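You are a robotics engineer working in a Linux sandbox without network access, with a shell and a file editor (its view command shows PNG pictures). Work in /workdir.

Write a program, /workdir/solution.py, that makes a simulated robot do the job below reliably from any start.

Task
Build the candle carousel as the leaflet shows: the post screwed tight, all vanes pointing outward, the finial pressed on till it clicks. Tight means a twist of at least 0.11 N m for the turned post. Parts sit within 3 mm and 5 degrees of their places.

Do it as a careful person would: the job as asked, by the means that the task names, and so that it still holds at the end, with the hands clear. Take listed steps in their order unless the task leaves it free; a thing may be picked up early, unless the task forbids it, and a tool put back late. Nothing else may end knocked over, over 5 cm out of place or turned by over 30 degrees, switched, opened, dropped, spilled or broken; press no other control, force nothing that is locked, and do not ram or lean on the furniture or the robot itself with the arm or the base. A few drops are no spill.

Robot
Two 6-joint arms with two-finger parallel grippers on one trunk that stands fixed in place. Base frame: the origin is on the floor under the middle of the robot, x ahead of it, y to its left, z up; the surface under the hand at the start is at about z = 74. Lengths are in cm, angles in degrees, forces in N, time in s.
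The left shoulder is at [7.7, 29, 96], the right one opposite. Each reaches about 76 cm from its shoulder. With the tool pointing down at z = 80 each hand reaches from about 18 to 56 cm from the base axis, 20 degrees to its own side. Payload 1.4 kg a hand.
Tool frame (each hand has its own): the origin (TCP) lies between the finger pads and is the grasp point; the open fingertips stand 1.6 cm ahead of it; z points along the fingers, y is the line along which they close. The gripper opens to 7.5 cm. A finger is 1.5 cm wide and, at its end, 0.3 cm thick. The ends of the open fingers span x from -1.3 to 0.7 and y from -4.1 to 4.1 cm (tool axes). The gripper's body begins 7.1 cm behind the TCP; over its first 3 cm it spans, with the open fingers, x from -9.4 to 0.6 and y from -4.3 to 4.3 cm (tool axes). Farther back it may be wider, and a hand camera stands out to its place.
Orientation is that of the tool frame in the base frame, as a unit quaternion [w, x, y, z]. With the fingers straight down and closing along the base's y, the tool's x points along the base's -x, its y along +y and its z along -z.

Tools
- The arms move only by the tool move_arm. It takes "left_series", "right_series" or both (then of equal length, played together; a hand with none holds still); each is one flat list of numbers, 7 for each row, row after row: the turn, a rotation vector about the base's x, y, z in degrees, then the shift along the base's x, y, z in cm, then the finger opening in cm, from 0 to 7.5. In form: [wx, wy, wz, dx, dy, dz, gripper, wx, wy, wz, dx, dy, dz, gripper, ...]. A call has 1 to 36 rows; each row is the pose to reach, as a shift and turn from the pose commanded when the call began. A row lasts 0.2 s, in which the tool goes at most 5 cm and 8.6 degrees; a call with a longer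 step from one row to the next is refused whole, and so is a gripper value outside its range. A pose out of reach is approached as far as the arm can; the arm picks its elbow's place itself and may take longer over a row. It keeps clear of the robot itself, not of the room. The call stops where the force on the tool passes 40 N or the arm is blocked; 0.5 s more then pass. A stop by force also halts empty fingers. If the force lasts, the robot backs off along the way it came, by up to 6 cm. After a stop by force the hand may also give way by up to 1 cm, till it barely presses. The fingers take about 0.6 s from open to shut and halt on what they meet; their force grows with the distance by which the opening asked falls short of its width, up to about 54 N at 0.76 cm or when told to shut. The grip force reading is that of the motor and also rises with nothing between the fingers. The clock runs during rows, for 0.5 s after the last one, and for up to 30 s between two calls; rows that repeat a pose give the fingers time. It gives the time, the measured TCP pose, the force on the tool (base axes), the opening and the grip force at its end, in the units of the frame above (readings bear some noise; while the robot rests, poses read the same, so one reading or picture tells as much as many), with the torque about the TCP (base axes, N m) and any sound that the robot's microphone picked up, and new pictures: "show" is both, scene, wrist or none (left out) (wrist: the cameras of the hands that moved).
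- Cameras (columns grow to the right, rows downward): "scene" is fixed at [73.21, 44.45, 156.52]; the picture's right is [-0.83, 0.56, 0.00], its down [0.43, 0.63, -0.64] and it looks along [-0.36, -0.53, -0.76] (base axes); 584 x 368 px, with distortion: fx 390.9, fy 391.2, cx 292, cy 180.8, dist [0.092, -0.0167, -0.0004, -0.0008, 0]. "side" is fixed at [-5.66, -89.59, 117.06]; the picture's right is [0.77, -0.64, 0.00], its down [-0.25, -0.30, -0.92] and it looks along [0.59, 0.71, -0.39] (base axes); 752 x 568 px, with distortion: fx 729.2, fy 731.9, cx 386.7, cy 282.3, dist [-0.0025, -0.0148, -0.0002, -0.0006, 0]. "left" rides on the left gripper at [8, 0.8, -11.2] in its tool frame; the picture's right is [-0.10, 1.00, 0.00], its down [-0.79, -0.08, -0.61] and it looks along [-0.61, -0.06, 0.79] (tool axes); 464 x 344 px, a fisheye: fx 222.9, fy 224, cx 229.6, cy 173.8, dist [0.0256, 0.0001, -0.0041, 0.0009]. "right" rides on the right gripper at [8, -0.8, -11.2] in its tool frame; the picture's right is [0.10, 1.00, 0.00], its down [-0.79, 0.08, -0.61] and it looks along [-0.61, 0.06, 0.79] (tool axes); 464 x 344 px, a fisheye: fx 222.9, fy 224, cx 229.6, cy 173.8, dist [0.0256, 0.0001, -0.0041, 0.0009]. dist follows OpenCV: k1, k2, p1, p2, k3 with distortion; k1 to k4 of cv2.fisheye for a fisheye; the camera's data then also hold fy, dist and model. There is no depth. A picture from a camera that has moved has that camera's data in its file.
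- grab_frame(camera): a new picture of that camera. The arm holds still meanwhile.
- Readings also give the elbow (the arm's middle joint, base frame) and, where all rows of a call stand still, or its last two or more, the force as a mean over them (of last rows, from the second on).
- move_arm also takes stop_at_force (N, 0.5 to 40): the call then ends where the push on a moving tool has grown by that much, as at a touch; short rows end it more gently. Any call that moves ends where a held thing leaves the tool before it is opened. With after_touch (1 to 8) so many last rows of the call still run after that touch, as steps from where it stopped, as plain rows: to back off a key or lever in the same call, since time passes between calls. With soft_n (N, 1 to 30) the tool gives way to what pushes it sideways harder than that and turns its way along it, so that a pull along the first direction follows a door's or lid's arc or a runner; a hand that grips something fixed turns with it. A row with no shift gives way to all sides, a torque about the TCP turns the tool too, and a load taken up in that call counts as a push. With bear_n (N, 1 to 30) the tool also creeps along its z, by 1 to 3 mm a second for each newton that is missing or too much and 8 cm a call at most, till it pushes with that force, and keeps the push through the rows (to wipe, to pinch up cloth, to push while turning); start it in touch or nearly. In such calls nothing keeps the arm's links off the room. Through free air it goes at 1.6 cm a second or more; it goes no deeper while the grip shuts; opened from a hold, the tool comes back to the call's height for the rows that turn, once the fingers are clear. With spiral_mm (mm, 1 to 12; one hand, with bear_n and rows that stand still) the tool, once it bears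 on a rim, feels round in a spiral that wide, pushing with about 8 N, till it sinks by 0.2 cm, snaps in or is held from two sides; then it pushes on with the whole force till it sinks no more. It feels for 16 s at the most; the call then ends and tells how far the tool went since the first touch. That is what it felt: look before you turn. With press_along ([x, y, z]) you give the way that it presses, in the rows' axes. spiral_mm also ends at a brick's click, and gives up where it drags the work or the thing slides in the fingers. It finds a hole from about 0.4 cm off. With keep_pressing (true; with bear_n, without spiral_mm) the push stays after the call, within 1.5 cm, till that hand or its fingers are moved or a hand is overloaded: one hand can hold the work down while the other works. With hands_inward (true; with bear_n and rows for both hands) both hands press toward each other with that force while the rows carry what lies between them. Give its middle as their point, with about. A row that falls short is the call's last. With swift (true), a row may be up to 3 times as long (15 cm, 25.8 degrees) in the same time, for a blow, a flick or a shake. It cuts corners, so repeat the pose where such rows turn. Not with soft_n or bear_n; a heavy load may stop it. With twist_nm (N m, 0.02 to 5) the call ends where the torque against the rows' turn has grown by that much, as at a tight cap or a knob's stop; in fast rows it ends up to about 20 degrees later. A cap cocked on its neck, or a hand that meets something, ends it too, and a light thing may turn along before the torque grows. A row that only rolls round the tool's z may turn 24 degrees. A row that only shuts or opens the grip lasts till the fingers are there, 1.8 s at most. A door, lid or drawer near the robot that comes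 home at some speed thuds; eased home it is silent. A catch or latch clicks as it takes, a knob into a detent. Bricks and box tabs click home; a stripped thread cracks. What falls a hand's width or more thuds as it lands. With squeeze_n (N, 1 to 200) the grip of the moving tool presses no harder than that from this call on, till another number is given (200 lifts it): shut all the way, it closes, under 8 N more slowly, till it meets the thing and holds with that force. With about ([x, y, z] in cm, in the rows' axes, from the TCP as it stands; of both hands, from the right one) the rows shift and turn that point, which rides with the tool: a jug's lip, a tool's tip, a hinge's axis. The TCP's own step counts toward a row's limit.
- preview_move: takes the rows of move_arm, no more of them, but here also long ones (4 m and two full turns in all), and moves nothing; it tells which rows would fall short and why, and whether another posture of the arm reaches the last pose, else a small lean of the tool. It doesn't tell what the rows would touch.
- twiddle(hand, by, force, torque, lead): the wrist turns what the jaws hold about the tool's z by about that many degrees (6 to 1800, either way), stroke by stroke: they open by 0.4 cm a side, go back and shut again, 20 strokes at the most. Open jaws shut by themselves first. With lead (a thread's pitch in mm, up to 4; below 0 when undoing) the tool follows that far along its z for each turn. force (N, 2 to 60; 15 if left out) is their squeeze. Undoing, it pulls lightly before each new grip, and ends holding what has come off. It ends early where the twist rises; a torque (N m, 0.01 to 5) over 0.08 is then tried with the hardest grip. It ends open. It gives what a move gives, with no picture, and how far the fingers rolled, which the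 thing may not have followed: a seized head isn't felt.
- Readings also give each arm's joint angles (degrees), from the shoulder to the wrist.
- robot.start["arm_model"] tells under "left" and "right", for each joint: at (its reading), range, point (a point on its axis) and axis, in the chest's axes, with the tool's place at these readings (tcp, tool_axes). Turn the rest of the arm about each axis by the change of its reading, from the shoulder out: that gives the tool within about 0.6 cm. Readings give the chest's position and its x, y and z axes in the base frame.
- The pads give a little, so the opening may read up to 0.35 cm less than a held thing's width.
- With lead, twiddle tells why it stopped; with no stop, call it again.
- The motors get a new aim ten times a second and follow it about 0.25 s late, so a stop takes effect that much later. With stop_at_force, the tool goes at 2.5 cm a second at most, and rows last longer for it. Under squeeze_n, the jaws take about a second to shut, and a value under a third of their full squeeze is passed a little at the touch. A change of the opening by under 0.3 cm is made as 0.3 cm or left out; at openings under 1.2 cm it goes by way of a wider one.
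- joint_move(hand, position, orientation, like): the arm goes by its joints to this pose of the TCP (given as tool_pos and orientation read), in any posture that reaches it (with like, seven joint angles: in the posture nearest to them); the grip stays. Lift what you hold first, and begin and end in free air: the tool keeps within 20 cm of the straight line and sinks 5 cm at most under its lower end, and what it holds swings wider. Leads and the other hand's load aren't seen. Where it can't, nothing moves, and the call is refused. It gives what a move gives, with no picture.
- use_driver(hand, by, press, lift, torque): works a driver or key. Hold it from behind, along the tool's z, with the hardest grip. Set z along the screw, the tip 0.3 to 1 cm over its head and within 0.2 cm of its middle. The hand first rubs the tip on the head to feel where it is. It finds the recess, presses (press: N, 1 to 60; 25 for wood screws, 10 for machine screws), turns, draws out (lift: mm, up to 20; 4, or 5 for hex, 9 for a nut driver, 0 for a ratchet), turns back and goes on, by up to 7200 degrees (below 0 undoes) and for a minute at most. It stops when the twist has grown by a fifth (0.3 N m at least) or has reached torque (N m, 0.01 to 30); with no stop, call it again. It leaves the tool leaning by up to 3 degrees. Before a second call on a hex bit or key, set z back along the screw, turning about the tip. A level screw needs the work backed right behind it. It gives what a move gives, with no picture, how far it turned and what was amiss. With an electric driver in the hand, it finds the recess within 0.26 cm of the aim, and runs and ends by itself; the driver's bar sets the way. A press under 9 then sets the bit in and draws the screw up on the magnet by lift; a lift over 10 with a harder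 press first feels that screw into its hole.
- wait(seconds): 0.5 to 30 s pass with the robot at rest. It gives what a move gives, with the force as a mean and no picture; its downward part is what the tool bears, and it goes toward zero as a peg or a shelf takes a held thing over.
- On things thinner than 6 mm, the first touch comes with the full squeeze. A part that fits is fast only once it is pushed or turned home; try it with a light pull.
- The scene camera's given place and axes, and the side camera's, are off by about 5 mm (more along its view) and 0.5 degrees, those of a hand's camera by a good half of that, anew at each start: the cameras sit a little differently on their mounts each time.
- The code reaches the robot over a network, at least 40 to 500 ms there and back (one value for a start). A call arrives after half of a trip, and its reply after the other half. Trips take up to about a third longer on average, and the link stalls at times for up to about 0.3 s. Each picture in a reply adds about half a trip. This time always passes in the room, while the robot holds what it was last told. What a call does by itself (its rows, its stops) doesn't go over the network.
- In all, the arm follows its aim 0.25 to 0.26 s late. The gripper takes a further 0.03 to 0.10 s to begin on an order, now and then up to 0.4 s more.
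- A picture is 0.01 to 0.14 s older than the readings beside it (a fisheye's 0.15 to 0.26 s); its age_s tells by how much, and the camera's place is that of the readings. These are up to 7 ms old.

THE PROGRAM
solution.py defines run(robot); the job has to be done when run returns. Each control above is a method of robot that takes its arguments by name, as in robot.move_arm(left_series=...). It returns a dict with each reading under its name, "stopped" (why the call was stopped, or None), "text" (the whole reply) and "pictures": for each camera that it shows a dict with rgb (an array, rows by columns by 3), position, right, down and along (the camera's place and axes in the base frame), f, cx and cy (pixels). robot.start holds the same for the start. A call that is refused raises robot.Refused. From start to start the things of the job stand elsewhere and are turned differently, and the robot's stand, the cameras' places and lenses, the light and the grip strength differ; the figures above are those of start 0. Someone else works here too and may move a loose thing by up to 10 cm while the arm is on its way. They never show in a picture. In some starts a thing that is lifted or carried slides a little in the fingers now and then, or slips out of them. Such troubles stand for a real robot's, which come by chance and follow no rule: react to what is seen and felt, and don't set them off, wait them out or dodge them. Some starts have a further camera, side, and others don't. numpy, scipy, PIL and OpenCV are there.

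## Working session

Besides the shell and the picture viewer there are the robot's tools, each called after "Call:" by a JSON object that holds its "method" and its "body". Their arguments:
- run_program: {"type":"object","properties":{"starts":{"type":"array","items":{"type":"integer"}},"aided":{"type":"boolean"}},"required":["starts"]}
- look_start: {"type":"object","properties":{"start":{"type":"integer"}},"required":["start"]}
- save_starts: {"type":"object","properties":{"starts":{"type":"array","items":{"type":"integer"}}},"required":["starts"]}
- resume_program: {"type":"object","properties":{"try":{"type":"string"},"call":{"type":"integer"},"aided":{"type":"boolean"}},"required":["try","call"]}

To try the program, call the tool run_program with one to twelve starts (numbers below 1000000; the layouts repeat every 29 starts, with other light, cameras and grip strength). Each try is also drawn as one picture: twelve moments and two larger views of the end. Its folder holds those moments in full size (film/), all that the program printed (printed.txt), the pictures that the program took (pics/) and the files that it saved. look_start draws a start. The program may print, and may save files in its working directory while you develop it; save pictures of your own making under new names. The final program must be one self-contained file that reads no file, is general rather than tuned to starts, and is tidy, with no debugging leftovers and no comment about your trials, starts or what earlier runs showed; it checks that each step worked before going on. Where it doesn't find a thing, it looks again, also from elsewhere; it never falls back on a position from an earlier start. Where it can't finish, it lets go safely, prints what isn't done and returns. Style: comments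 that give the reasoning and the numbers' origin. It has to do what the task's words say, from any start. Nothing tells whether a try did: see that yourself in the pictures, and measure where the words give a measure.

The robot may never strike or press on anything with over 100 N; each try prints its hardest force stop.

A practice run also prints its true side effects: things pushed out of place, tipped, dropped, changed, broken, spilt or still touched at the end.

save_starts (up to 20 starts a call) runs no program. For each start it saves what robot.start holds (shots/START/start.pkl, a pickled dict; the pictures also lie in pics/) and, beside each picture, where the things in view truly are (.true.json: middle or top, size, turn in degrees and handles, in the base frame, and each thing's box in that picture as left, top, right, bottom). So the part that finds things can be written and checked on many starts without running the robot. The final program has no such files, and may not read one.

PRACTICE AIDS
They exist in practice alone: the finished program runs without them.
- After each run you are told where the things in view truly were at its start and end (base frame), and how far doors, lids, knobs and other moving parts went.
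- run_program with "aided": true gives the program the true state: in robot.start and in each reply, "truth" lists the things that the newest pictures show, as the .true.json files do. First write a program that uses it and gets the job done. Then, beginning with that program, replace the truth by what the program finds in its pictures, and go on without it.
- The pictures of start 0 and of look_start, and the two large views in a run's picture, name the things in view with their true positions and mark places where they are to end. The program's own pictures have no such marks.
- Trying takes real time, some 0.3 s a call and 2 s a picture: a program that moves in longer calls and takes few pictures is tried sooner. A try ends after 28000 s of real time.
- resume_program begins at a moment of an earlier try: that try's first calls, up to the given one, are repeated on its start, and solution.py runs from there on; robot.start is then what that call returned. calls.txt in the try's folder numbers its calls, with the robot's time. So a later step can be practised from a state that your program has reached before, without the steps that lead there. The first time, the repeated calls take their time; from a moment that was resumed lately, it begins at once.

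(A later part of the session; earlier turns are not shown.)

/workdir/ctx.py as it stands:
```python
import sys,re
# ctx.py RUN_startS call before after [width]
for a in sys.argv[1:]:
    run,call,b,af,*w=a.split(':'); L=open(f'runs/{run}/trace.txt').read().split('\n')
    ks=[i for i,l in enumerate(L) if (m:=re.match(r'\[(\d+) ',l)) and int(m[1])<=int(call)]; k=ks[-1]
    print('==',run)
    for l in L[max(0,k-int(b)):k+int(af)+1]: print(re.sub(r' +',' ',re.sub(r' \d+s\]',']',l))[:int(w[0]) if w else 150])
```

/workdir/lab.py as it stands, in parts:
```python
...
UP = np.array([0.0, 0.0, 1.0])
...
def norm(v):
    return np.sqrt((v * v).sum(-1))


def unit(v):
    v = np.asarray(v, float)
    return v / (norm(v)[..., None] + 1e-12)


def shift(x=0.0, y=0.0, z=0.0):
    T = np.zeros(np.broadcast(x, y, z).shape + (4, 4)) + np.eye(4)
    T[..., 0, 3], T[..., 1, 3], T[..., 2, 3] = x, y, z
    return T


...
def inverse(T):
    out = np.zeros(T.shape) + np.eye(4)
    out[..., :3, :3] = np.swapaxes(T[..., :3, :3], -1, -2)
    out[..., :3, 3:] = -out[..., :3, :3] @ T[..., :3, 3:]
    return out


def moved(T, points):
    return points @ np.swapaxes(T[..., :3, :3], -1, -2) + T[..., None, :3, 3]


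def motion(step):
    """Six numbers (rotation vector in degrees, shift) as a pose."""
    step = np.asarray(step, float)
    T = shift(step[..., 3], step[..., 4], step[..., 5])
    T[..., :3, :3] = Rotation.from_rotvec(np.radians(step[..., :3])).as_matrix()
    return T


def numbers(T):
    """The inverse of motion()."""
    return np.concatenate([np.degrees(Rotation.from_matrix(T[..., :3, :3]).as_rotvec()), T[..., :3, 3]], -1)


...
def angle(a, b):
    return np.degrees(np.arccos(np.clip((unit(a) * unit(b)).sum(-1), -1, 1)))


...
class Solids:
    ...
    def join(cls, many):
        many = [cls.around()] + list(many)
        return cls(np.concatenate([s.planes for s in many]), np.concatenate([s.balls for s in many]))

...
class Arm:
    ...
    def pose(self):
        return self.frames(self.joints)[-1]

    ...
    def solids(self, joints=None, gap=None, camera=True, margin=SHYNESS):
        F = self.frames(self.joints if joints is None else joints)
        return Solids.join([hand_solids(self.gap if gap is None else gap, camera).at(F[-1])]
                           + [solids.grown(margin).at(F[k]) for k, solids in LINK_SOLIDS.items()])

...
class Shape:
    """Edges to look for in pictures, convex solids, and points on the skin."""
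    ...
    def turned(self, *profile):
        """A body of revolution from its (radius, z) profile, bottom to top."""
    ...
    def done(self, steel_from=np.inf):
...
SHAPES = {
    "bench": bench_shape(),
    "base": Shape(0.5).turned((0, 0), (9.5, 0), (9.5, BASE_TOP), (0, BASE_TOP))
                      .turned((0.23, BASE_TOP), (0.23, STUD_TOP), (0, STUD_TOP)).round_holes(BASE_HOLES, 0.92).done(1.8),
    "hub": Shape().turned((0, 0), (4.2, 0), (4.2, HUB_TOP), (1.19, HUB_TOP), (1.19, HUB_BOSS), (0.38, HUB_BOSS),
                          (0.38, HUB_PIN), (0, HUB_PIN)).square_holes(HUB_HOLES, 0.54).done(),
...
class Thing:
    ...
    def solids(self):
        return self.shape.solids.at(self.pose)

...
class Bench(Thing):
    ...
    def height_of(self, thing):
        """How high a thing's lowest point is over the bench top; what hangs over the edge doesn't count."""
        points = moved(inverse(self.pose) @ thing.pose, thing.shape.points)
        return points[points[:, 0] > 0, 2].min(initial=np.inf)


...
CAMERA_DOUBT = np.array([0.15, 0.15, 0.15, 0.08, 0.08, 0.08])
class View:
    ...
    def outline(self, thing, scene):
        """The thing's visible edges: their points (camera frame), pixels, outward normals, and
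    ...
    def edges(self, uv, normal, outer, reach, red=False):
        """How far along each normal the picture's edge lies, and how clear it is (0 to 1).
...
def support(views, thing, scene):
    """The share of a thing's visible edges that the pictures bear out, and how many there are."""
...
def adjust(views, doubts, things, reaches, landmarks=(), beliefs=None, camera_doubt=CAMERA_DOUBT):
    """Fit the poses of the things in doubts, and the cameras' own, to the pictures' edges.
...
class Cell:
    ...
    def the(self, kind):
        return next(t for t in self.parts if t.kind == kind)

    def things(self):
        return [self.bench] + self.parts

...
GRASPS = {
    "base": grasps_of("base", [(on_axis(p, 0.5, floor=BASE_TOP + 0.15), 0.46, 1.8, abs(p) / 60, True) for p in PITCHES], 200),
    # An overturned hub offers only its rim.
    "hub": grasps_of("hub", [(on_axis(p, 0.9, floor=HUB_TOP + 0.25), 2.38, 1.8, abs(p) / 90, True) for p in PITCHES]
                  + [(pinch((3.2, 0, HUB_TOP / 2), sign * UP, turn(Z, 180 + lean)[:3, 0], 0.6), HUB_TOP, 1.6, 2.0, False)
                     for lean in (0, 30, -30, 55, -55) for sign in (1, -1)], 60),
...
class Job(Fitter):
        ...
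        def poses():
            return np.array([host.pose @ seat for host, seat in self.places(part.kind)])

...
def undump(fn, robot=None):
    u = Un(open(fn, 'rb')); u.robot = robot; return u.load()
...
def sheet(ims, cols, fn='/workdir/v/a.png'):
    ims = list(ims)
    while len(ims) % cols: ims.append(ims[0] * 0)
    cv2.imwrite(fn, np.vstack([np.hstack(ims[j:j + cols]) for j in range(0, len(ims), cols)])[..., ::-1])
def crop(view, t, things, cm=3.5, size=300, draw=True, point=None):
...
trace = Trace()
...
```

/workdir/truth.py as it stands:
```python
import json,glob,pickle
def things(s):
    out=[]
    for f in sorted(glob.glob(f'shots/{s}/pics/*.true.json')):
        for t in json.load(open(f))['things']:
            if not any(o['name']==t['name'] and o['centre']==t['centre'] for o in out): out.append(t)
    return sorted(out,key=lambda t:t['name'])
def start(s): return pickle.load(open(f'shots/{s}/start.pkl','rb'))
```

```bash
cd /workdir && awk '/pick taper/{f=1} f' runs/040_start68/trace.txt | head -120 | cut -c1-200
```

```text
[100 424s] pick taper left 0 0 [55.3 18.9 78. ] 1
[102 433s] look taper 0.75 [-0.04 -0.    0.  ]
[104 435s] look taper 0.86 [0. 0. 0.]
[109 442s] closed 1.31 [-0.47  0.34  0.13 -0.01  0.06  0.05]
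[111 445s] look taper 0.86 [-0.01  0.01 -0.09]
[111 445s] put taper [39.9 10.3 74. ] 0 0
[113 450s] look taper 0.91 [ 0.05 -0.01  0.1 ]
[115 453s] down [-0.02  0.26 -0.06 -0.15 -0.   -0.04]
[119 457s] look taper 0.95 [-0.04 -0.08  0.  ]
[119 457s] STEP 119 cpu 65 fitted 0
[119 463s] pick post left 69 0 [70.5  5.  75.5] 36
[121 469s] look post 0.64 [-0.1   0.1  -0.01]
[123 470s] look post 0.58 [-0.02  0.    0.  ]
[127 474s] closed 4.03 [-0.38  0.34  0.07 -0.11  0.03  0.03]
[129 480s] guessed post 0.53 32 38
[129 480s] look post 0.64 [ 0.1   0.01 -0.16]
[129 480s] FAILURE Failed("the post can't be brought to its place as it is held") best_of < landing < put_down < fetch < fit < step < work
[138 499s] inspect [('base', (0.89))]
[138 499s] STEP 138 cpu 71 fitted 0
[138 500s] put post [60.5  3.5 76.1] 95 0
[141 508s] look post 0.65 [ 0.09  0.16 -0.09]
[143 511s] down [ 0.28  0.25 -0.34  0.03 -0.22 -0.13]
[147 515s] look post 0.73 [ 0.1  -0.15  0.04]
[147 515s] STEP 147 cpu 71 fitted 0
[147 520s] pick post right 14 0 [60.6 -4.9 75.6] 38
[150 527s] look post 0.56 [-0.09 -0.22 -0.07]
[152 529s] look post 0.56 [-0.   -0.01  0.02]
[155 532s] closed 2.44 [ 0.07 -0.23  0.23 -0.02 -0.05  0.05]
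[157 537s] guessed post 0.48 29 34
[157 537s] look post 0.57 [-0.06  0.37 -0.2 ]
[157 537s] put post [ 40.8 -58.7  74. ] 0 0
[160 552s] guessed post 0.46 28 36
[160 552s] look post 0.6 [0.08 0.16 0.08]
[162 556s] down [ 0.05 -0.52  0.1   0.02  0.05 -0.12]
[166 560s] look post 0.73 [ 0.   -0.01 -0.  ]
[166 560s] pick post right 0 0 [ 40.8 -58.6  82.4] 0
[169 565s] look post 0.77 [-0.01 -0.02 -0.  ]
[171 567s] look post 0.75 [0.02 0.02 0.  ]
[176 571s] closed 2.46 [-0.14  0.27  0.01 -0.07 -0.08  0.03]
[178 573s] look post 0.71 [-0.03  0.04 -0.08]
[180 584s] watch [ 6.7  13.58  3.62]
[182 585s] look post 0.61 [0.06 0.01 0.15] base 0.9 [-0.01 -0.03 -0.  ]
[182 585s] off [-0.34 -0.13  2.16] [-0.7   0.49  0.11] grip [-0.33 -0.15 -0.11 -0.08  0.    0.06]
[188 592s] look post 0.66 [-0.05 -0.04 -0.01] base 0.82 [-0.02 -0.09 -0.  ]
[188 592s] off [-0.02  0.12  1.49] [ 0.16  0.3  -1.33] grip [ 0.05  0.12 -0.   -0.    0.   -0.01]
[193 596s] look post 0.67 [-0.16 -0.02 -0.05] base 0.85 [-0.  0.  0.]
[193 596s] off [-0.06 -0.06  1.24] [-0.24  0.42 -0.5 ] grip [ 0.05 -0.02 -0.   -0.    0.   -0.  ]
[198 601s] look post 0.68 [ 0.05 -0.05  0.02] base 0.83 [-0.01 -0.04 -0.  ]
[198 601s] off [0.16 0.12 1.26] [-0.1  -0.01 -1.92] grip [ 0.11  0.1  -0.    0.    0.   -0.  ]
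[203 606s] look post 0.69 [ 0.1  -0.    0.03] base 0.84 [-0.    0.01 -0.  ]
[203 606s] off [0.23 0.01 1.29] [-0.05  0.03 -0.32] grip [ 0.1   0.11 -0.   -0.    0.   -0.  ]
[206 610s] look post 0.69 [-0.01  0.01 -0.01] base 0.87 [-0.    0.03  0.  ]
[206 610s] off [0.08 0.   0.27] [ 0.08  0.04 -0.21] grip [ 0.11  0.05 -0.   -0.    0.   -0.  ]
[206 610s] dip post False True
[208 612s] sink 3 [-0.03 -0.04  0.01 -0.03 -0.   -0.  ] [-1.3, -0.8, 8.4] 
[213 617s] look base 0.94 [0.01 0.04 0.  ] post 0.72 [0.04 0.01 0.06]
[213 617s] left [-0.19 -0.05 -0.13  0.03  0.03  0.06]
[213 617s] STEP 213 cpu 80 fitted 1
[213 617s] screw right 144.0 -84.0
[217 629s] look post 0.73 [-0.04  0.11  0.06] base 0.97 [-0.05  0.11  0.  ]
[221 635s]   turn 96.0 0.11 2.2
[222 638s]   turn 48.0 0.12 2.2
[223 641s]   turn 0.0 0.08 2.2
[224 643s]   turn -42.0 0.1 2.2
[225 646s]   turn -84.0 0.1 2.2
[230 653s] look post 0.72 [-0.   -0.02 -0.04] base 0.96 [ 0.01 -0.02  0.  ]
[234 659s]   turn 96.0 0.09 2.16
[235 662s]   turn 48.0 0.1 2.16
[236 664s]   turn 0.0 0.13 2.16
[237 667s]   turn -42.0 0.09 2.16
[238 669s]   turn -84.0 0.16 2.16
[243 677s] look post 0.76 [ 0.01  0.03 -0.07] base 0.95 [-0.01  0.01 -0.  ]
[247 684s]   turn 96.0 0.07 2.09
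[248 687s]   turn 48.0 0.09 2.09
[249 690s]   turn 0.0 0.12 2.09
[250 693s]   turn -42.0 0.12 2.09
[251 695s]   turn -84.0 0.14 2.09
[256 703s] look post 0.77 [-0.04 -0.1  -0.05] base 0.94 [-0.04 -0.09  0.  ]
[260 709s]   turn 96.0 0.07 2.04
[261 713s]   turn 48.0 0.09 2.04
[262 717s]   turn 0.0 0.15 2.04
[263 720s]   turn -42.0 0.09 2.04
[264 723s]   turn -84.0 0.13 2.04
[269 732s] look post 0.76 [-0.13 -0.15 -0.06] base 0.95 [-0.12 -0.15 -0.  ]
[273 739s]   turn 96.0 0.08 1.98
[274 743s]   turn 48.0 0.12 1.98
[275 746s]   turn 0.0 0.14 1.98
[276 749s]   turn -42.0 0.14 1.98
[277 753s]   turn -84.0 0.11 1.98
[282 761s] look post 0.77 [-0.05 -0.05 -0.06] base 0.94 [-0.05 -0.05  0.  ]
[286 769s]   turn 96.0 0.12 1.91
[287 773s]   turn 48.0 0.12 1.91
[288 777s]   turn 0.0 0.13 1.91
[289 780s]   turn -42.0 0.11 1.91
[290 784s]   turn -84.0 0.11 1.91
[295 792s] look post 0.77 [-0.12 -0.05 -0.05] base 0.93 [-0.13 -0.04  0.  ]
[299 799s]   turn 96.0 0.07 1.86
[300 802s]   turn 48.0 0.41 1.86
[303 807s] STEP 303 cpu 83 fitted 1
[309 819s] look base 0.87 [ 0.01 -0.01  0.  ]
[309 819s] STEP 309 cpu 85 fitted 1
[309 821s] pick socket left 6 0 [49.8 13.2 75.8] 23
[311 825s] look socket 0.68 [-0.05  0.04  0.03]
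[313 827s] look socket 0.63 [ 0.02 -0.02 -0.04]
[317 832s] closed 1.82 [-0.64  0.32 -0.29  0.08  0.19 -0.07]
[319 835s] look socket 0.55 [-0.02  0.01 -0.05]
[322 851s] watch [ -5.75 -22.47   5.86]
[324 852s] look socket 0.57 [ 0.02  0.06 -0.47] base 0.87 [0.03 0.   0.  ]
[324 852s] off [-0.23  0.05  1.63] [-0.45  0.86 -0.1 ] grip [ 0.2   0.5  -0.09  0.21 -0.    0.37]
[329 863s] guessed socket 0.53 84 84
[329 863s] look socket 0.53 [-0.05 -0.09 -0.02] base 0.88 [0.01 0.01 0.  ]
[329 863s] off [ 0.28 -0.3   1.66] [-4.92 -9.08  0.17] grip [ 0.04 -0.07 -0.02 -0.   -0.    0.  ]
[334 876s] look socket 0.58 [0.05 0.16 0.03] base 0.9 [-0.24  0.28  0.  ]
[334 876s] off [-0.02  0.02  0.11] [-0.04  0.75  0.08] grip [ 0.03  0.06 -0.01  0.   -0.   -0.  ]
[334 876s] dip socket True True
[335 878s] sink 3 [ 0.19  0.05  0.19 -0.12  0.08  0.07] [6.6, -5.8, 0.3] 
[340 884s] look base 0.9 [-0.01  0.03  0.  ] socket 0.62 [0.02 0.   0.12]
[340 884s] left [-0.15  0.39  0.03  0.04 -0.01  0.12]
[340 884s] STEP 340 cpu 91 fitted 2
[340 884s] pick socket left 8 0 [66.1 20.2 75.6] 43
```

```bash
cd /workdir && python3 ctx.py 040_start59:879:1:62:170; sed -n '/^def finial_grasps/,/^GRASPS/p' src/75_grasps.py | head -5; cat src/75_grasps.py
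```

```text
== 040_start59
[879] STEP 879 cpu 146 fitted 16
[879] pick finial right 14 0 [ 46.2 -22.1 75.1] 21
[881] look finial 0.57 [ 0.07 -0.16 -0.08]
[883] look finial 0.57 [0.01 0.02 0.03]
[886] closed 2.22 [ 0.14 0.23 0.06 0.03 -0.13 -0.02]
[888] guessed finial 0.5 22 33
[888] look finial 0.78 [-0.08 0.12 0.6 ]
[888] FAILURE Failed("the finial can't be brought to its place as it is held") best_of < fit < step < work
[891] FAILURE Failed("the finial can't be brought to its place as it is held") best_of < fit < step < work
[894] put finial [ 43.1 -33.6 75.4] 101 0
[896] look finial 0.72 [ 0.11 0.03 -0.05]
[898] down [-0.28 -0.01 0.01 -0.02 0. -0.01]
[902] look finial 0.62 [ 0.23 -0.45 -0.01]
[902] STEP 902 cpu 148 fitted 16
[902] pick finial right 14 0 [ 43.8 -36. 75.1] 21
[904] look finial 0.6 [-0.08 0.05 -0.07]
[906] look finial 0.56 [ 0.02 -0.01 0.01]
[909] closed 2.21 [-0.12 -0.11 -0.07 0.07 0.11 0.04]
[911] guessed finial 0.51 22 35
[911] look finial 0.8 [-0.03 -0.13 0.58]
[911] FAILURE Failed("the finial can't be brought to its place as it is held") best_of < fit < step < work
[914] FAILURE Failed("the finial can't be brought to its place as it is held") best_of < fit < step < work
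[917] put finial [ 44.4 -29.2 75.4] 101 0
[919] look finial 0.76 [ 0.07 0.03 -0.11]
[921] down [ 0.16 0.41 -0.14 0.04 -0.19 -0.13]
[925] look finial 0.63 [ 0.12 -0.28 0. ]
[925] STEP 925 cpu 150 fitted 16
[925] pick finial right 14 0 [ 45. -31.3 75.1] 21
[927] look finial 0.58 [-0.05 0.06 -0.08]
[929] guessed finial 0.52 23 26
[929] look finial 0.52 [ 0.02 -0.03 0.01]
[933] closed 2.21 [ 0.49 0.11 -0.07 0.09 0.02 0.02]
[935] guessed finial 0.45 20 33
[935] look finial 0.77 [ 0. -0.18 0.71]
[935] FAILURE Failed("the finial can't be brought to its place as it is held") best_of < fit < step < work
[938] FAILURE Failed("the finial can't be brought to its place as it is held") best_of < fit < step < work
[941] put finial [ 44.8 -33.6 75.4] 101 0
[943] look finial 0.73 [0.09 0.06 0.09]
[945] down [ 0.1 -0.03 -0.07 -0.13 -0.05 -0.15]
[949] look finial 0.63 [ 0.17 -0.57 -0.01]
[949] STEP 949 cpu 152 fitted 16
[949] pick finial right 14 0 [ 45.2 -36. 75.1] 21
[951] look finial 0.59 [-0.08 0.03 -0.07]
[953] guessed finial 0.53 23 29
[953] look finial 0.66 [ 0.01 -0.09 0.1 ]
[956] closed 2.21 [-0. 0. 0.05 0.02 0.04 -0.02]
[958] look finial 0.6 [-0.05 -0.03 0.01]
[961] watch [-11.89 3.27 4.89]
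[963] guessed post 0.51 341 0
[963] look finial 0.67 [-0. -0.05 -0.05] hub 0.55 [-0.06 -0.09 0.11] post 0.51 [-0.09 -0.07 0.08] base None [-0.08 -0.03 0. ] vane 0.82 [-0.07 -0.07 0.07] vane 0.7 [-0.04
[963] off [-0.15 -0.02 1.71] [ 0.65 5.3 -1.21] grip [ 0.23 5.65 0.13 -0.19 0. -0.02]
[969] guessed post 0.26 356 0
[969] look finial 0.68 [ 0. -0. -0.09] hub 0.73 [ 0.02 0.02 -0.08] post 0.26 [ 0.03 -0.02 0.1 ] base None [-0.01 -0.01 0. ] vane 0.81 [ 0.03 0.03 -0.05] vane 0.63 [ 0.02 
[969] FAILURE Lost('the post is not where it was') expect < measure < line_up < enter < fit < step < work
[978] inspect [('base', (0.89)), ('hub', (0.64)), ('taper', (0.8)), ('taper', (0.9)), ('taper', (0.85)), ('taper', (0.9)), ('socket', (0.73)), ('vane', (0.8)), ('vane', (
[978] STEP 978 cpu 156 fitted 16
[980] watch [-11.79 4.84 4.71]
[982] guessed post 0.28 357 0
[982] look finial 0.73 [ 0.01 -0.06 -0.12] hub 0.63 [-0.04 0.01 0.04] post 0.28 [-0.02 0.03 0.03] base None [-0.02 0.02 0. ] vane 0.81 [-0.1 -0.02 0.06] vane 0.8 [-0.07 -
[982] FAILURE Lost('the post is not where it was') expect < measure < enter < fit < step < work
[991] inspect [('base', (0.9)), ('hub', (0.69)), ('taper', (0.75)), ('taper', (0.75)), ('taper', (0.83)), ('taper', (0.94)), ('socket', (0.66)), ('vane', (0.8)), ('vane',
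[991] STEP 991 cpu 159 fitted 16
[991] put finial [ 45.4 -35.1 75.4] 101 0
[994] look finial 0.74 [0.05 0.04 0.08]


# ---------------------------------------------------------------------------------------------
# Ways to hold each part: tool poses in the part's frame.
# ---------------------------------------------------------------------------------------------

FINGERTIP = FINGER[0][0]
ROUND = turn(Z, np.arange(0, 360, 15))


class Grasps:
    """For each grasp: the tool's pose, the width between the pads, how much wider the fingers open
    for it, what speaks against it, and whether the part can be fitted in it or only moved."""

    def __init__(self, rows, squeeze, turns=ROUND):
        self.poses, self.width, self.slack, self.cost, self.fits = (np.array(column) for column in zip(*rows))
        self.squeeze, self.turns = squeeze, turns
        self.opening = self.width + self.slack

    def opening_for(self, which, slew):
        """Askew, the part is wider, and the fingers' own width of some 2 cm adds to that."""
        slew, blade = np.radians(abs(slew)), self.width[which] < 0.3
        return np.minimum((self.opening[which] + 2.4 * blade * (slew > 0)) / np.cos(slew) + 2 * np.tan(slew), 7.5)


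def slewed(tools, degrees):
    """Tool poses turned about the pads: so that they close level, and then about the upright."""
    if not degrees:
        return tools
    pads, closing = shift(*np.moveaxis((tools @ shift(z=1))[..., :3, 3], -1, 0)), tools[..., :3, 1]
    level = unit(np.cross(UP, closing)) * (90 - angle(closing, UP))[..., None]
    level = motion(np.c_[level.reshape(-1, 3), 0 * level.reshape(-1, 3)]).reshape(tools.shape)
    return pads @ turn(Z, degrees) @ level @ inverse(pads) @ tools


def pinch(point, closing, approach, past):
    """The tool's pose with its fingertips so far past a point."""
    return frame(np.cross(closing, approach), approach, np.array(point, float)) @ shift(z=past - FINGERTIP)


def on_axis(pitch, past, height=0.0, floor=None):
    """A grasp of something round, leaning from its axis; with a floor, just above that."""
    T = pinch(height * UP, np.eye(3)[Y], turn(Y, pitch)[:3, :3] @ -UP, past)
    if floor is None:
        return T
    tips = moved(T, FINGER_POINTS[:, :3])
    return shift(z=floor - tips[np.abs(tips[:, 0]) < 4.2, 2].min()) @ T


def grasps_of(kind, rows, squeeze, turns=ROUND):
    """The rows, less those in which the hand would run into another piece of the same part."""
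    solids = SHAPES[kind].solids
    return Grasps([row for row in rows if solids.clearance(carried(row[0], hand_spheres(row[1] + 0.3))) > -0.4], squeeze, turns)


def lying(pitch, height, radius):
    """A grasp of something thin, as deep as the bench allows when it lies on that."""
    pitch_cos, pitch_sin = np.abs(turn(Y, pitch)[0, ::2][:2])
    return on_axis(pitch, min((radius - 0.2 - 0.7 * pitch_cos) / pitch_sin, 0.3), height)


def vane_grasps():
    """Its block is held by either pair of sides. Lying, it offers only the pair across the blade's
    root, where the fingertips must stop at the blade. To move it, its ends or its blade will do,
    and close by a rack its peg, the top of its block or the edge of its blade."""
    rows, shape = [], SHAPES["vane"]
    face = box((0,), np.linspace(-0.55, 0.55, 8), np.linspace(0.05, 1.67, 12))
    block, blade = Solids.around(shape.clouds[0]), Solids.around(shape.clouds[2])
    wheel = Solids.join([SHAPES["hub"].solids] + [shape.solids.at(T) for T in HUB_HOLES[1:]]).at(inverse(HUB_HOLES[0]))

    def fits(T, opening):       # whether it could go in as the last one, between five others
        return wheel.clearance(carried(T @ shift(z=[0, -1, -2]), hand_spheres(opening))).min() > 0.1

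    for sign in (1, -1):
        closing = sign * np.eye(3)
        for pitch in range(-45, 46, 15):
            T = pinch((-0.1, 0, 1.05), closing[Y], turn(Y, pitch)[:3, :3] @ -UP, 0.45)
            if blade.clearance(carried(T, hand_spheres(1.2))) > 0:
                rows.append((T, 1.18, 1.2, 0.002 * abs(pitch), fits(T, 2.4)))
            if abs(pitch) < 45:
                rows.append((shift(z=0.45) @ T, 1.18, 1.2, 2.0, False))
        for lean in range(-100, 101, 20):
            T = pinch((0, 0, -1.0), closing[X], turn(X, lean)[:3, :3] @ UP, 0.3)
            if block.clearance(carried(T, hand_spheres(0.94))) > 0.1:
                rows.append((T, 0.94, 1.4, 2.0, False))
        for edge, lean in product((1, -1), (-40, -15, 15, 40)):
            T = BLADE @ pinch((6.4, 1.4 * edge, 0), closing[Z], -edge * turn(Z, lean)[:3, 1], 0.25)
            rows.append((T, 0.2, 1.4, 2.5, False))
        for lean in range(10, 81, 10):
            tries = []
            for across, past in zip(*grid(np.arange(-0.6, 0.7, 0.1), np.arange(-0.9, 0.5, 0.05))):
                T = pinch((0, 0, 0.83), closing[X], turn(X, lean)[:3, :3] @ -UP, past) @ shift(x=across)
                x, _, z = moved(inverse(T), face).T
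                covered = (z < FINGERTIP) & (x < FINGER_FRONT) & (x > -0.7 - 0.85 * (FINGERTIP - z))
                if hand_solids(2.0).clearance(carried(inverse(T), spheres(BLADE_ROOT))) > 0.1:
                    tries.append((covered.mean(), T))
            covered, T = max(tries, key=lambda pair: pair[0])
            rows.append((T, 1.38, 1.1, 1.5 - 3 * covered, fits(T, 2.5)))
        for lean in range(0, 360, 15):
            T = pinch((0, 0, 0.15), closing[Z], turn(Z, lean)[:3, :3] @ np.eye(3)[Y], 0.25)
            rows.append((T, 3.15, 1.6, 0.6, False))
        for lean in range(0, 360, 20):
            T = BLADE @ pinch((5.2, 0, 0), closing[Z], turn(Z, lean)[:3, :3] @ np.eye(3)[Y], 0.3)
            if np.cos(np.radians(lean + 90)) < 0.8:
                rows.append((T, 0.2, 1.4, 1.2, False))
    return grasps_of("vane", rows, 30, np.eye(4)[None])


BLADE_ROOT = moved(BLADE, box((1.05, 1.2), np.linspace(-0.75, 0.75, 9), (-0.1, 0.1)))
PITCHES = (0, 12, -12, 24, -24, 34, -34, 43, -43, 50, -50, 56, -56)
STEEP = tuple(sign * pitch for pitch in range(30, 151, 10) for sign in (1, -1))
FLAT = tuple(sign * pitch for pitch in (40, 46, 52, 128, 134, 140) for sign in (1, -1))     # to reach far
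GRASPS = {
    "base": grasps_of("base", [(on_axis(p, 0.5, floor=BASE_TOP + 0.15), 0.46, 1.8, abs(p) / 60, True) for p in PITCHES], 200),
    # An overturned hub offers only its rim.
    "hub": grasps_of("hub", [(on_axis(p, 0.9, floor=HUB_TOP + 0.25), 2.38, 1.8, abs(p) / 90, True) for p in PITCHES]
                  + [(pinch((3.2, 0, HUB_TOP / 2), sign * UP, turn(Z, 180 + lean)[:3, 0], 0.6), HUB_TOP, 1.6, 2.0, False)
                     for lean in (0, 30, -30, 55, -55) for sign in (1, -1)], 60),
    # Upright, the hand's camera judges the height worst, so the fingers keep farthest from the dish.
    "socket": grasps_of("socket", [(on_axis(p, 0.9, floor=1.9 - (p / 95) ** 2), 1.78, 1.6, abs(p) / 90, True) for p in PITCHES]
                     + [(on_axis(p, 0.5, 2.5), 1.78, 1.6, 1.5, abs(p) < 75) for p in STEEP if 55 < abs(p) < 95]
                     + [(on_axis(p, 0.25, 2.85), 1.8, 1.6, 1.8, False) for p in (49, -49, 52, -52, 55, -55)]
                     + [(on_axis(p, 0.5, 1.25), 3.4, 1.7, 2.5, False) for p in STEEP if abs(p) > 45], 35),
    "taper": grasps_of("taper", [(on_axis(p, 1.3, 4.4), 1.36, 1.6, abs(p) / 90, True) for p in PITCHES]
                    + [(lying(p, 4.0, 0.68), 1.36, 1.6, 1.5, abs(p) < 75) for p in STEEP], 25),
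    # The post is screwed on from above, with the palm just clear of its pin.
    "post": grasps_of("post", [(on_axis(0, FINGERTIP, 11.5), 2.6, 1.6, 0, True)]
                   + [(on_axis(p, 0.8, h), 2.62, 1.8, abs(h - 7) / 8, False) for p in STEEP for h in (6, 8, 10)]
                   + [(on_axis(p, 0.6, 0.8), 4.18, 1.6, 1.6, False) for p in FLAT]
                   + [(on_axis(p, 0.3, 12.8), 2.1, 1.6, 1.6, False) for p in FLAT], 200),
    "finial": grasps_of("finial", [(on_axis(p, 0.6, 1.2), 2.24, 1.6, abs(p) / 90, abs(p) < 85) for p in (0, 15, -15) + STEEP], 200),
    "vane": vane_grasps(),
}
# The hub is spun by the pin on its top, lightly, so that the pads slip before the carousel lifts.
PIN_GRASPS = Grasps([(on_axis(p, 0.5, floor=HUB_BOSS + 0.33), 0.76, 2.0, abs(p) / 90, False) for p in PITCHES], 10)
```

```bash
cd /workdir && ls runs/040_start59 | head -80 | tr '\n' ' '; ls runs/040_start59/pics | sed -n '1,3p;$p'; cat > t95.py <<'EOF'
from lab import *
import sys
c=undump('runs/040_start59/f888.pkl'); f=c.the('finial'); arm=c.arms[1]
g=GRASPS['finial']
print(arm.grasp, numbers(f.in_hand@g.poses[arm.grasp]), numbers(f.anchor@g.poses[arm.grasp]))
print('pose',f.pose,f.tilt)
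print(moved(f.in_hand,np.array([[0,0,0],[0,0,1.2],[0,0,4.]])), moved(inverse(g.poses[arm.grasp]),np.array([[0,0,0],[0,0,1.2],[0,0,4.]])))
ims=[crop(v,f,c.things(),4,400,d) for v in c.views[-1:] for d in (False,True)]
c2=undump('runs/040_start59/s902.pkl'); f2=c2.the('finial')
ims+=[crop(v,f2,c2.things(),4,400,d) for v in c2.views[-1:] for d in (False,True)]
print(f2.pose,f2.tilt)
sheet(ims,4)
EOF
OMP_NUM_THREADS=1 python3 t95.py
```

```text
calls.txt end.pkl f1011.pkl f1014.pkl f1034.pkl f1037.pkl f1057.pkl f1060.pkl f1083.pkl f888.pkl f891.pkl f911.pkl f914.pkl f935.pkl f938.pkl f969.pkl f982.pkl film film.png pics printed.txt s1000.pkl s101.pkl s1025.pkl s1048.pkl s1071.pkl s118.pkl s135.pkl s197.pkl s290.pkl s296.pkl s325.pkl s358.pkl s388.pkl s417.pkl s452.pkl s47.pkl s490.pkl s521.pkl s571.pkl s606.pkl s625.pkl s64.pkl s666.pkl s710.pkl s746.pkl s789.pkl s84.pkl s841.pkl s879.pkl s902.pkl s925.pkl s949.pkl s978.pkl s991.pkl shots solution.py trace.txt truth.json 000_left.json
000_left.png
000_right.json
998_right.png
14 [ 0.81 16.87 -0.77 -0.27 -0.   -0.15] [ 0.   24.77  0.    0.06  0.    0.12]
pose [[  0.27  -0.78  -0.56  47.53]
 [ -0.34  -0.62   0.71 -23.68]
 [ -0.9    0.    -0.44  79.06]
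 [  0.     0.     0.     1.  ]] 116.02527383449329
[[ 1.2  -0.04  0.62]
 [ 0.   -0.02  0.76]
 [-2.78  0.02  1.09]] [[ 1.18  0.    1.16]
 [ 0.    0.    0.95]
 [-2.76  0.    0.46]]
[[ -0.05   0.96   0.26  43.32]
 [  0.18   0.27  -0.95 -34.1 ]
 [ -0.98  -0.    -0.19  75.44]
 [  0.     0.     0.     1.  ]] 100.80421916396683
```

View /workdir/v/a.png

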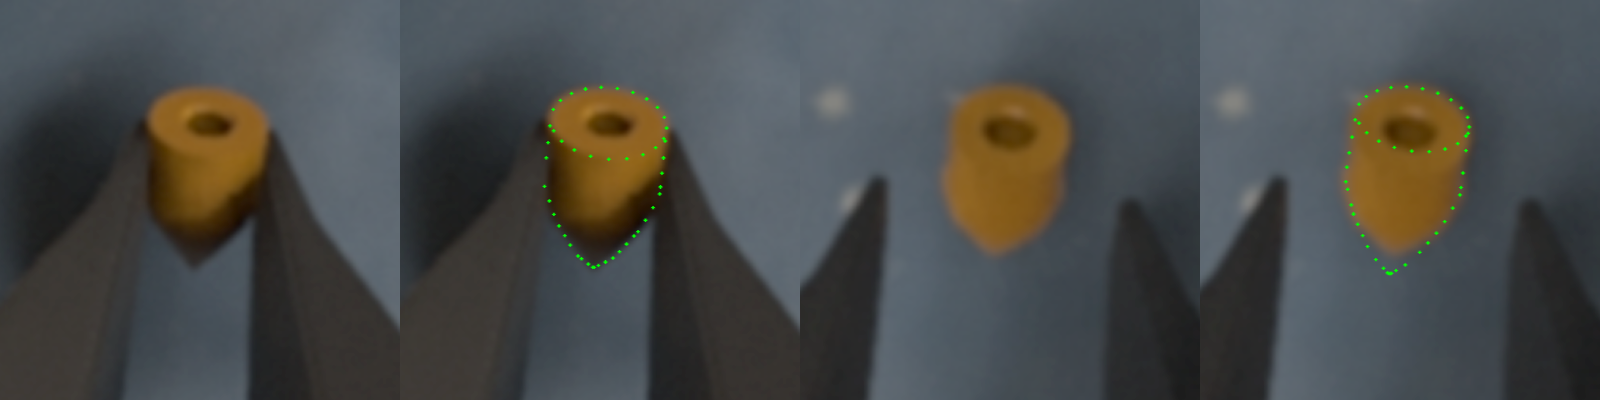

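```bash
cd /workdir && cat t10.py | head -20; ls v/det*.pkl | tr '\n' ' '; for d in runs/03[3689]_start* runs/040_start*; do echo -n "$(basename $d): "; grep "pick finial" $d/trace.txt | sed 's/.*pick finial//' | head -4 | tr -s ' ' | tr '\n' ';'; echo; done | cut -c1-190
```

```text
from lab import *
import truth,glob
def kind_of(n): return 'base' if 'base' in n else 'hub' if 'hub' in n else 'taper' if 'taper' in n else 'socket' if 'socket' in n else 'vane' if 'vane' in n else None
def compare(c,s):
    th=truth.things(s%29); out=[]; off=None
    tp=[t for t in c.parts if t.kind=='taper']
    off=np.mean([t['centre'] for t in th if 'taper' in t['name']],0)[:2]-c.bench.pose[:2,3]-(19.8,28.8)
    for t in c.parts:
        cand=[o for o in th if kind_of(o['name'])==t.kind]
        txt=f"{t.kind[:3]}{getattr(t,'share',0):.2f}"
        if cand:
            o=min(cand,key=lambda o:norm(np.array(o['centre'][:2])-off-t.middle[:2])); d=norm(np.array(o['centre'][:2])-off-t.middle[:2])
            if d>1.3 or abs(o['tilt']-t.tilt)>5: txt+=f"!d{d:.1f}t{t.tilt:.0f}/{o['tilt']}"
        else: txt+=f"t{t.tilt:.0f}"
        if '!' in txt or t.kind=='post' or getattr(t,'share',0)<.58: out.append(txt)
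    for o in th:
        if not any(t.kind==kind_of(o['name']) and norm(np.array(o['centre'][:2])-off-t.middle[:2])<1.6 for t in c.parts): out.append('MISSING '+o['name']+str(o['centre']))
    return ' '.join(out)
if __name__=='__main__':
  for s in map(int,sys.argv[1:]):
v/det0.pkl v/det1.pkl v/det10.pkl v/det11.pkl v/det13.pkl v/det15.pkl v/det16.pkl v/det2.pkl v/det3.pkl v/det4.pkl v/det5.pkl v/det6.pkl v/det7.pkl v/det8.pkl v/det9.pkl 033_start10: 
033_start11: 
033_start12: 
033_start14: 
033_start15:  right 14 0 [ 50.6 -17. 75.1] 19; right 12 0 [ 53.4 -21.8 75.1] 31;
033_start17:  right 10 0 [ 32.5 -37.7 75.1] 39;
033_start2:  right 14 0 [ 30. -31.8 75.1] 20;
033_start20:  right 11 0 [ 52. -42.8 75.1] 32; right 12 0 [ 36. -57.3 75.1] 31;
033_start3:  right 9 0 [ 60.3 -32.1 75.1] 41; right 12 0 [ 39.7 -51.8 75.1] 32;
033_start4:  right 18 0 [ 56. -26.9 75.1] 2; right 12 0 [ 49.6 -30.6 75.1] 31;
033_start5: 
033_start8:  right 22 0 [ 57.8 -45.9 75. ] 17; right 12 0 [ 37.6 -56.3 75.1] 32;
036_start0:  right 17 0 [ 29.9 -42.4 75.1] 2; right 12 0 [ 31.5 -62.4 75.1] 31;
036_start1:  right 17 0 [ 40. -11.3 75.1] 1; right 11 0 [ 46.6 -22.1 75.1] 31; right 12 0 [ 43.7 -39.9 75.1] 31;
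036_start10:  right 14 0 [ 39.5 -38.5 75.1] 22;
036_start11:  right 18 0 [ 51.2 -52.4 75.1] 2; right 12 0 [ 49.4 -30.6 75.1] 33;
036_start12: 
036_start13:  right 15 0 [30. -5.7 75.1] 10; right 12 0 [ 40.9 -55. 75.1] 31;
036_start14:  right 9 0 [ 69.6 -38.3 75.1] 42; right 12 0 [ 41. -50.1 75.1] 31;
036_start3:  right 9 0 [ 60.2 -32.2 75.1] 41; right 12 0 [ 38.8 -51.7 75.1] 32;
036_start5:  right 20 0 [ 55.8 -30.7 75. ] 7; right 12 0 [ 37. -61.7 75.1] 32;
036_start6:  right 22 0 [ 60.3 -41.3 75. ] 19; right 12 0 [ 35.6 -60.1 75.1] 32;
036_start7: 
036_start9:  right 18 0 [ 52.9 -17.8 75.1] 1; right 12 0 [ 44.4 -22.9 75.1] 33; left 4 0 [34.8 3.1 95.4] 31;
038_start12: 
038_start16: 
038_start18:  right 15 0 [ 36.2 -35.2 75.1] 12; right 12 0 [ 34.2 -56.2 75.1] 31;
038_start19: 
038_start21:  right 22 0 [ 61.7 -43.4 75. ] 21; right 24 0 [ 61.5 -43.4 75.1] 27; right 12 0 [ 45.8 -41.4 75.1] 31;
038_start22:  right 14 -15 [ 47. -68.5 75.1] 63;
038_start24:  right 11 -15 [ 63.4 -40.5 75.1] 79; right 13 -15 [ 64.1 -41.1 75. ] 66;
038_start25:  right 18 0 [ 46.1 -39. 75. ] 1; right 12 0 [ 43.8 -38.7 75.1] 32;
038_start26:  right 15 0 [ 33.1 -22. 75.1] 11; right 12 0 [ 38.4 -51.4 75.1] 31;
038_start27:  right 18 0 [ 48.9 -53. 75.1] 1; right 12 0 [ 37.3 -53.9 75.1] 31;
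038_start28: 
038_start52:  right 11 0 [ 44.3 -28.6 75.1] 30; right 12 0 [ 39.6 -49.9 75.1] 31;
039_start34:  right 20 0 [ 55.9 -30.6 75. ] 7; right 12 0 [ 40. -62.1 75. ] 40; right 14 0 [ 40. -62.2 75. ] 32;
039_start35:  right 22 0 [ 60.3 -41.3 75. ] 18; right 12 0 [ 40.3 -61.3 75.1] 32;
039_start36:  right 23 0 [ 62.1 -44.5 75.1] 31; right 12 0 [ 45.9 -38.9 75.1] 31;
039_start38:  right 18 0 [ 52.8 -17.8 75.1] 1; right 12 0 [ 44.8 -23.3 75.1] 31;
039_start39:  right 14 0 [ 39.4 -38.5 75.1] 22;
039_start41: 
039_start44:  right 14 0 [ 50.3 -17.4 75.1] 19; right 14 0 [ 50.1 -29.6 75.1] 22;
039_start45:  right 14 0 [ 35.6 -35.2 75.1] 20; right 12 0 [ 38.3 -57.1 75.1] 32;
039_start48:  right 11 0 [ 39. -25. 75.1] 30; right 12 0 [ 44.8 -24.2 75.1] 31;
039_start53:  right 11 -15 [ 63.4 -40.5 75.1] 78; right 18 0 [ 63.5 -40.6 75.1] 15; right 12 0 [ 39.2 -62.2 75.1] 32;
039_start56:  right 18 0 [ 48.8 -53.1 75. ] 1; right 12 0 [ 40.1 -52. 75.1] 33;
039_start57:  right 12 0 [ 55.1 -29.6 75. ] 28;
040_start58:  right 14 0 [ 29.7 -42.4 75.1] 22;
040_start59:  right 17 0 [ 40. -11.4 75.1] 1; right 14 0 [ 46.2 -22.1 75.1] 21; right 14 0 [ 43.8 -36. 75.1] 21; right 14 0 [ 45. -31.3 75.1] 21;
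040_start60:  right 16 0 [ 29.9 -31.8 75.1] 11; right 12 0 [ 44.1 -37.6 75.1] 32;
040_start61:  right 9 0 [ 60. -32.7 75. ] 41; right 12 0 [ 38.6 -51.1 75.1] 31;
040_start62:  right 18 0 [ 55.6 -27.3 75. ] 2; right 12 0 [ 40.4 -48.9 75.1] 31;
040_start66:  right 22 0 [ 57.7 -46. 75. ] 17; right 12 0 [ 40.2 -48.6 75.1] 32;
040_start68: 
040_start69:  right 18 0 [ 51.2 -52.3 75. ] 1; right 12 0 [ 49.6 -30.5 75.1] 32;
040_start70: 
040_start71:  right 13 0 [29.9 -5.8 75.1] 21; right 12 0 [ 48.1 -42.6 75.1] 31;
040_start72:  right 9 0 [ 68.9 -38.9 75.2] 41; right 12 0 [ 45. -52. 75.1] 31;
040_start75:  right 10 0 [ 31.9 -38.1 75.1] 40;grep: runs/033_start11/trace.txt: No such file or directory
```

```bash
cd /workdir && cat > t96.py <<'EOF'
from lab import *
import lab; lab.trace.__class__.__call__=lambda *a:None
ims=[]
for s in (0,1,2,3,4,5,6,7,8,9,10,11,13,15,16):
    c=undump(f'v/det{s}.pkl'); f=c.the('finial')
    vs=[v for v in c.views if len(v.outline(f,f.solids())[0])>15 and norm(v.pose[:3,3]-f.middle)<34]
    vs=sorted(vs,key=lambda v:norm(v.pose[:3,3]-f.middle))[:8]
    p0=f.pose; out=[]
    for d in (0,8,16):
        m=shift(*f.middle); ax=unit(np.cross(UP,p0[:3,2])); f.pose=p0
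        m=shift(*f.middle); f.pose=m@motion(np.r_[ax*d,0,0,0])@inverse(m)@p0
        for _ in range(3): adjust(vs,{f:np.array([15,15,15,.5,.5,.3])},c.things(),[3,2],camera_doubt=None)
        out.append(f'{f.tilt:.0f} z0 {f.pose[2,3]-74:.2f} low {c.bench.height_of(f):.2f} s {support(vs,f,f.solids())[0]:.2f}')
    print(s,len(vs),'was %.0f'%angle(p0[:3,2],UP),' | '.join(out))
    side=min(vs,key=lambda v:abs(unit(v.pose[:3,3]-f.middle)[2])+abs(unit(v.pose[:3,3]-f.middle)@f.pose[:3,2]))
    ims.append(crop(side,f,c.things(),3,260,True))
sheet(ims,5)
EOF
OMP_NUM_THREADS=1 python3 t96.py
```

```text
0 4 was 102 102 z0 1.55 low 0.13 s 0.84 | 102 z0 1.54 low 0.12 s 0.85 | 102 z0 1.58 low 0.14 s 0.84
1 4 was 100 102 z0 1.53 low 0.11 s 0.82 | 102 z0 1.53 low 0.11 s 0.83 | 102 z0 1.53 low 0.11 s 0.83
2 4 was 102 102 z0 1.50 low 0.08 s 0.88 | 102 z0 1.50 low 0.08 s 0.88 | 104 z0 1.62 low 0.15 s 0.84
3 2 was 102 102 z0 1.42 low 0.00 s 0.73 | 102 z0 1.42 low -0.01 s 0.72 | 101 z0 1.35 low -0.05 s 0.67
4 2 was 98 101 z0 1.44 low 0.04 s 0.90 | 101 z0 1.43 low 0.04 s 0.90 | 112 z0 1.58 low -0.15 s 0.61
5 1 was 103 103 z0 1.27 low -0.18 s 0.67 | 103 z0 1.23 low -0.21 s 0.67 | 104 z0 1.28 low -0.18 s 0.72
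6 1 was 102 103 z0 1.60 low 0.15 s 0.96 | 103 z0 1.59 low 0.15 s 0.95 | 111 z0 1.72 low 0.05 s 0.78
7 1 was 105 102 z0 1.34 low -0.08 s 0.85 | 101 z0 1.35 low -0.07 s 0.86 | 102 z0 1.36 low -0.05 s 0.84
8 3 was 103 102 z0 1.42 low -0.01 s 0.88 | 102 z0 1.41 low -0.02 s 0.88 | 110 z0 1.60 low -0.05 s 0.72
9 1 was 99 102 z0 1.43 low 0.00 s 0.93 | 102 z0 1.45 low 0.02 s 0.92 | 103 z0 1.65 low 0.21 s 0.91
10 5 was 100 102 z0 1.53 low 0.11 s 0.79 | 102 z0 1.52 low 0.11 s 0.78 | 102 z0 1.54 low 0.11 s 0.78
11 3 was 99 102 z0 1.50 low 0.08 s 0.80 | 102 z0 1.50 low 0.08 s 0.80 | 102 z0 1.53 low 0.10 s 0.80
13 2 was 99 101 z0 1.47 low 0.08 s 0.71 | 101 z0 1.47 low 0.08 s 0.71 | 100 z0 1.47 low 0.08 s 0.71
15 5 was 100 102 z0 1.46 low 0.04 s 0.90 | 101 z0 1.46 low 0.04 s 0.90 | 102 z0 1.46 low 0.04 s 0.90
16 3 was 98 99 z0 1.45 low 0.09 s 0.83 | 99 z0 1.45 low 0.09 s 0.83 | 108 z0 1.88 low 0.29 s 0.71
```

View /workdir/v/a.png

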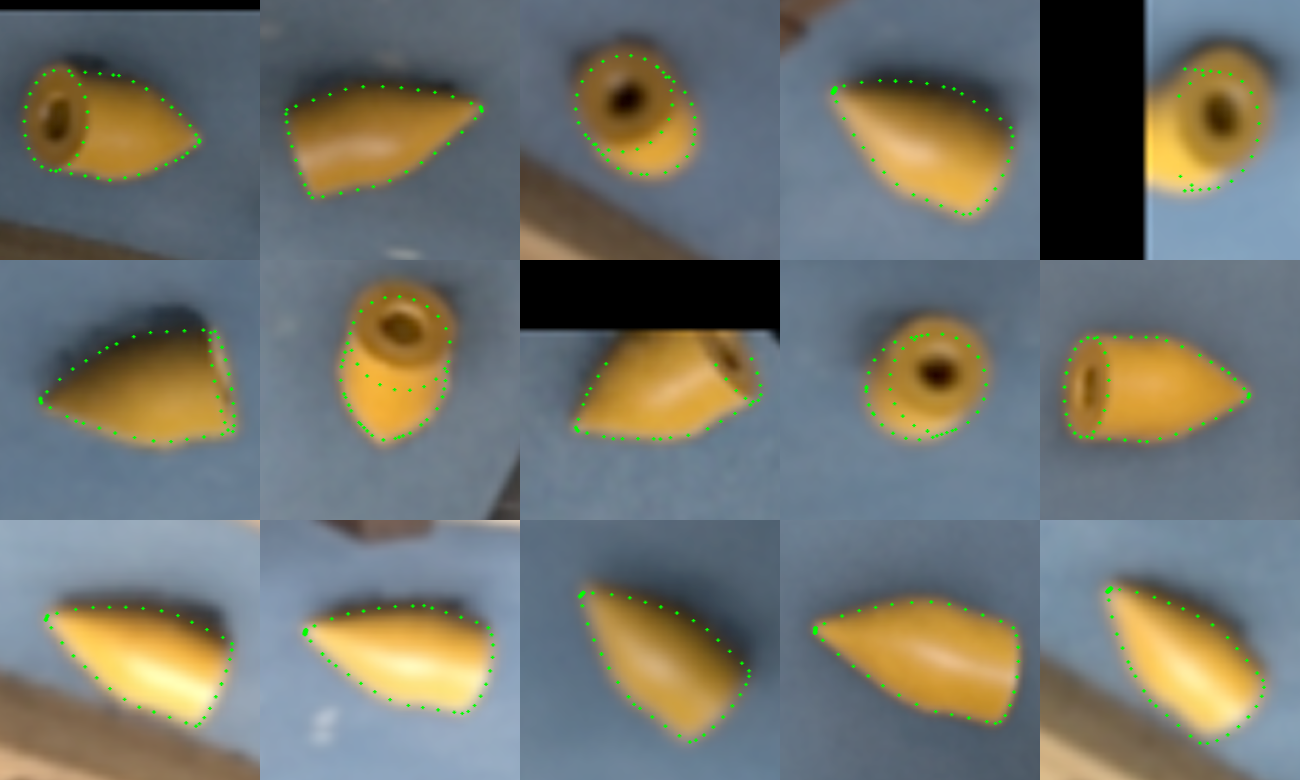

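```bash
cd /workdir && cat > t97.py <<'EOF'
from lab import *
import lab,glob; lab.trace.__class__.__call__=lambda *a:None
data=[]
for s in (0,1,2,3,4,8,10,11,13,15,16):
    c=undump(f'v/det{s}.pkl'); f=c.the('finial')
    vs=[v for v in c.views if len(v.outline(f,f.solids())[0])>15 and norm(v.pose[:3,3]-f.middle)<34]
    data.append((f.pose,vs[:6]))
for fn in sorted(glob.glob('runs/039_start*/end.pkl')+glob.glob('runs/040_start*/end.pkl')):
    c=undump(fn); f=c.the('finial')
    if f.host: data.append((f.pose,[v for v in c.views if norm(v.pose[:3,3]-f.middle)<30 and len(v.outline(f,f.solids())[0])>15]))
data=[d for d in data if len(d[1])>1]
print(len(data),sum(len(d[1]) for d in data))
zs=np.array([0,0.4,0.8,1.2,1.6,2.0,2.4,2.9,3.4,4.0]); rs=np.interp(zs,[0,.8,1.5,2.3,3.3,4],[1.05,1.1,1.14,.93,.52,.06])
for it in range(4):
    SHAPES['finial']=Shape().turned((0,0),*zip(rs,zs),(0,4.0)).done()
    Z_,O,W,sh=[],[],[],[]
    for pose,vs in data:
        f=Thing('finial',pose)
        adjust(vs,{f:np.array([3,3,3,.3,.3,.3])},[f],[3,2,2],camera_doubt=CAMERA_DOUBT)
        sh.append(support(vs,f,f.solids())[0])
        for v in vs:
            P,uv,n,outer=v.outline(f,f.solids())
            if len(P)<10: continue
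            o,cl,ag=v.edges(uv,n,outer,3)
            z=moved(inverse(f.pose)@v.pose,P)[:,2]; k=outer&(cl>.3)
            Z_+=list(z[k]); O+=list((o*norm(P)/v.focal[0])[k]); W+=list((cl*ag)[k])
    Z_,O,W=map(np.array,(Z_,O,W))
    d=np.array([np.average(O,weights=W*np.maximum(1-np.abs(Z_-z)/.35,0)+1e-12) for z in zs])
    print(round(np.mean(sh),3),rs,d)
    rs=np.maximum(rs+d,.03)
EOF
OMP_NUM_THREADS=1 python3 t97.py
```

```text
31 149
0.776 [1.05 1.08 1.1  1.12 1.11 1.01 0.89 0.68 0.45 0.06] [-0.01  0.   -0.    0.01  0.03  0.04  0.03 -0.   -0.02 -0.02]
0.79 [1.04 1.08 1.1  1.13 1.14 1.05 0.91 0.68 0.43 0.04] [-0.    0.   -0.    0.01  0.01  0.02  0.01 -0.   -0.01 -0.01]
0.795 [1.04 1.08 1.1  1.14 1.15 1.07 0.93 0.68 0.43 0.03] [-0.    0.   -0.    0.    0.    0.01  0.01 -0.   -0.   -0.01]
0.794 [1.04 1.08 1.09 1.14 1.16 1.08 0.93 0.68 0.42 0.03] [-0.    0.   -0.    0.    0.    0.    0.   -0.   -0.   -0.01]
```

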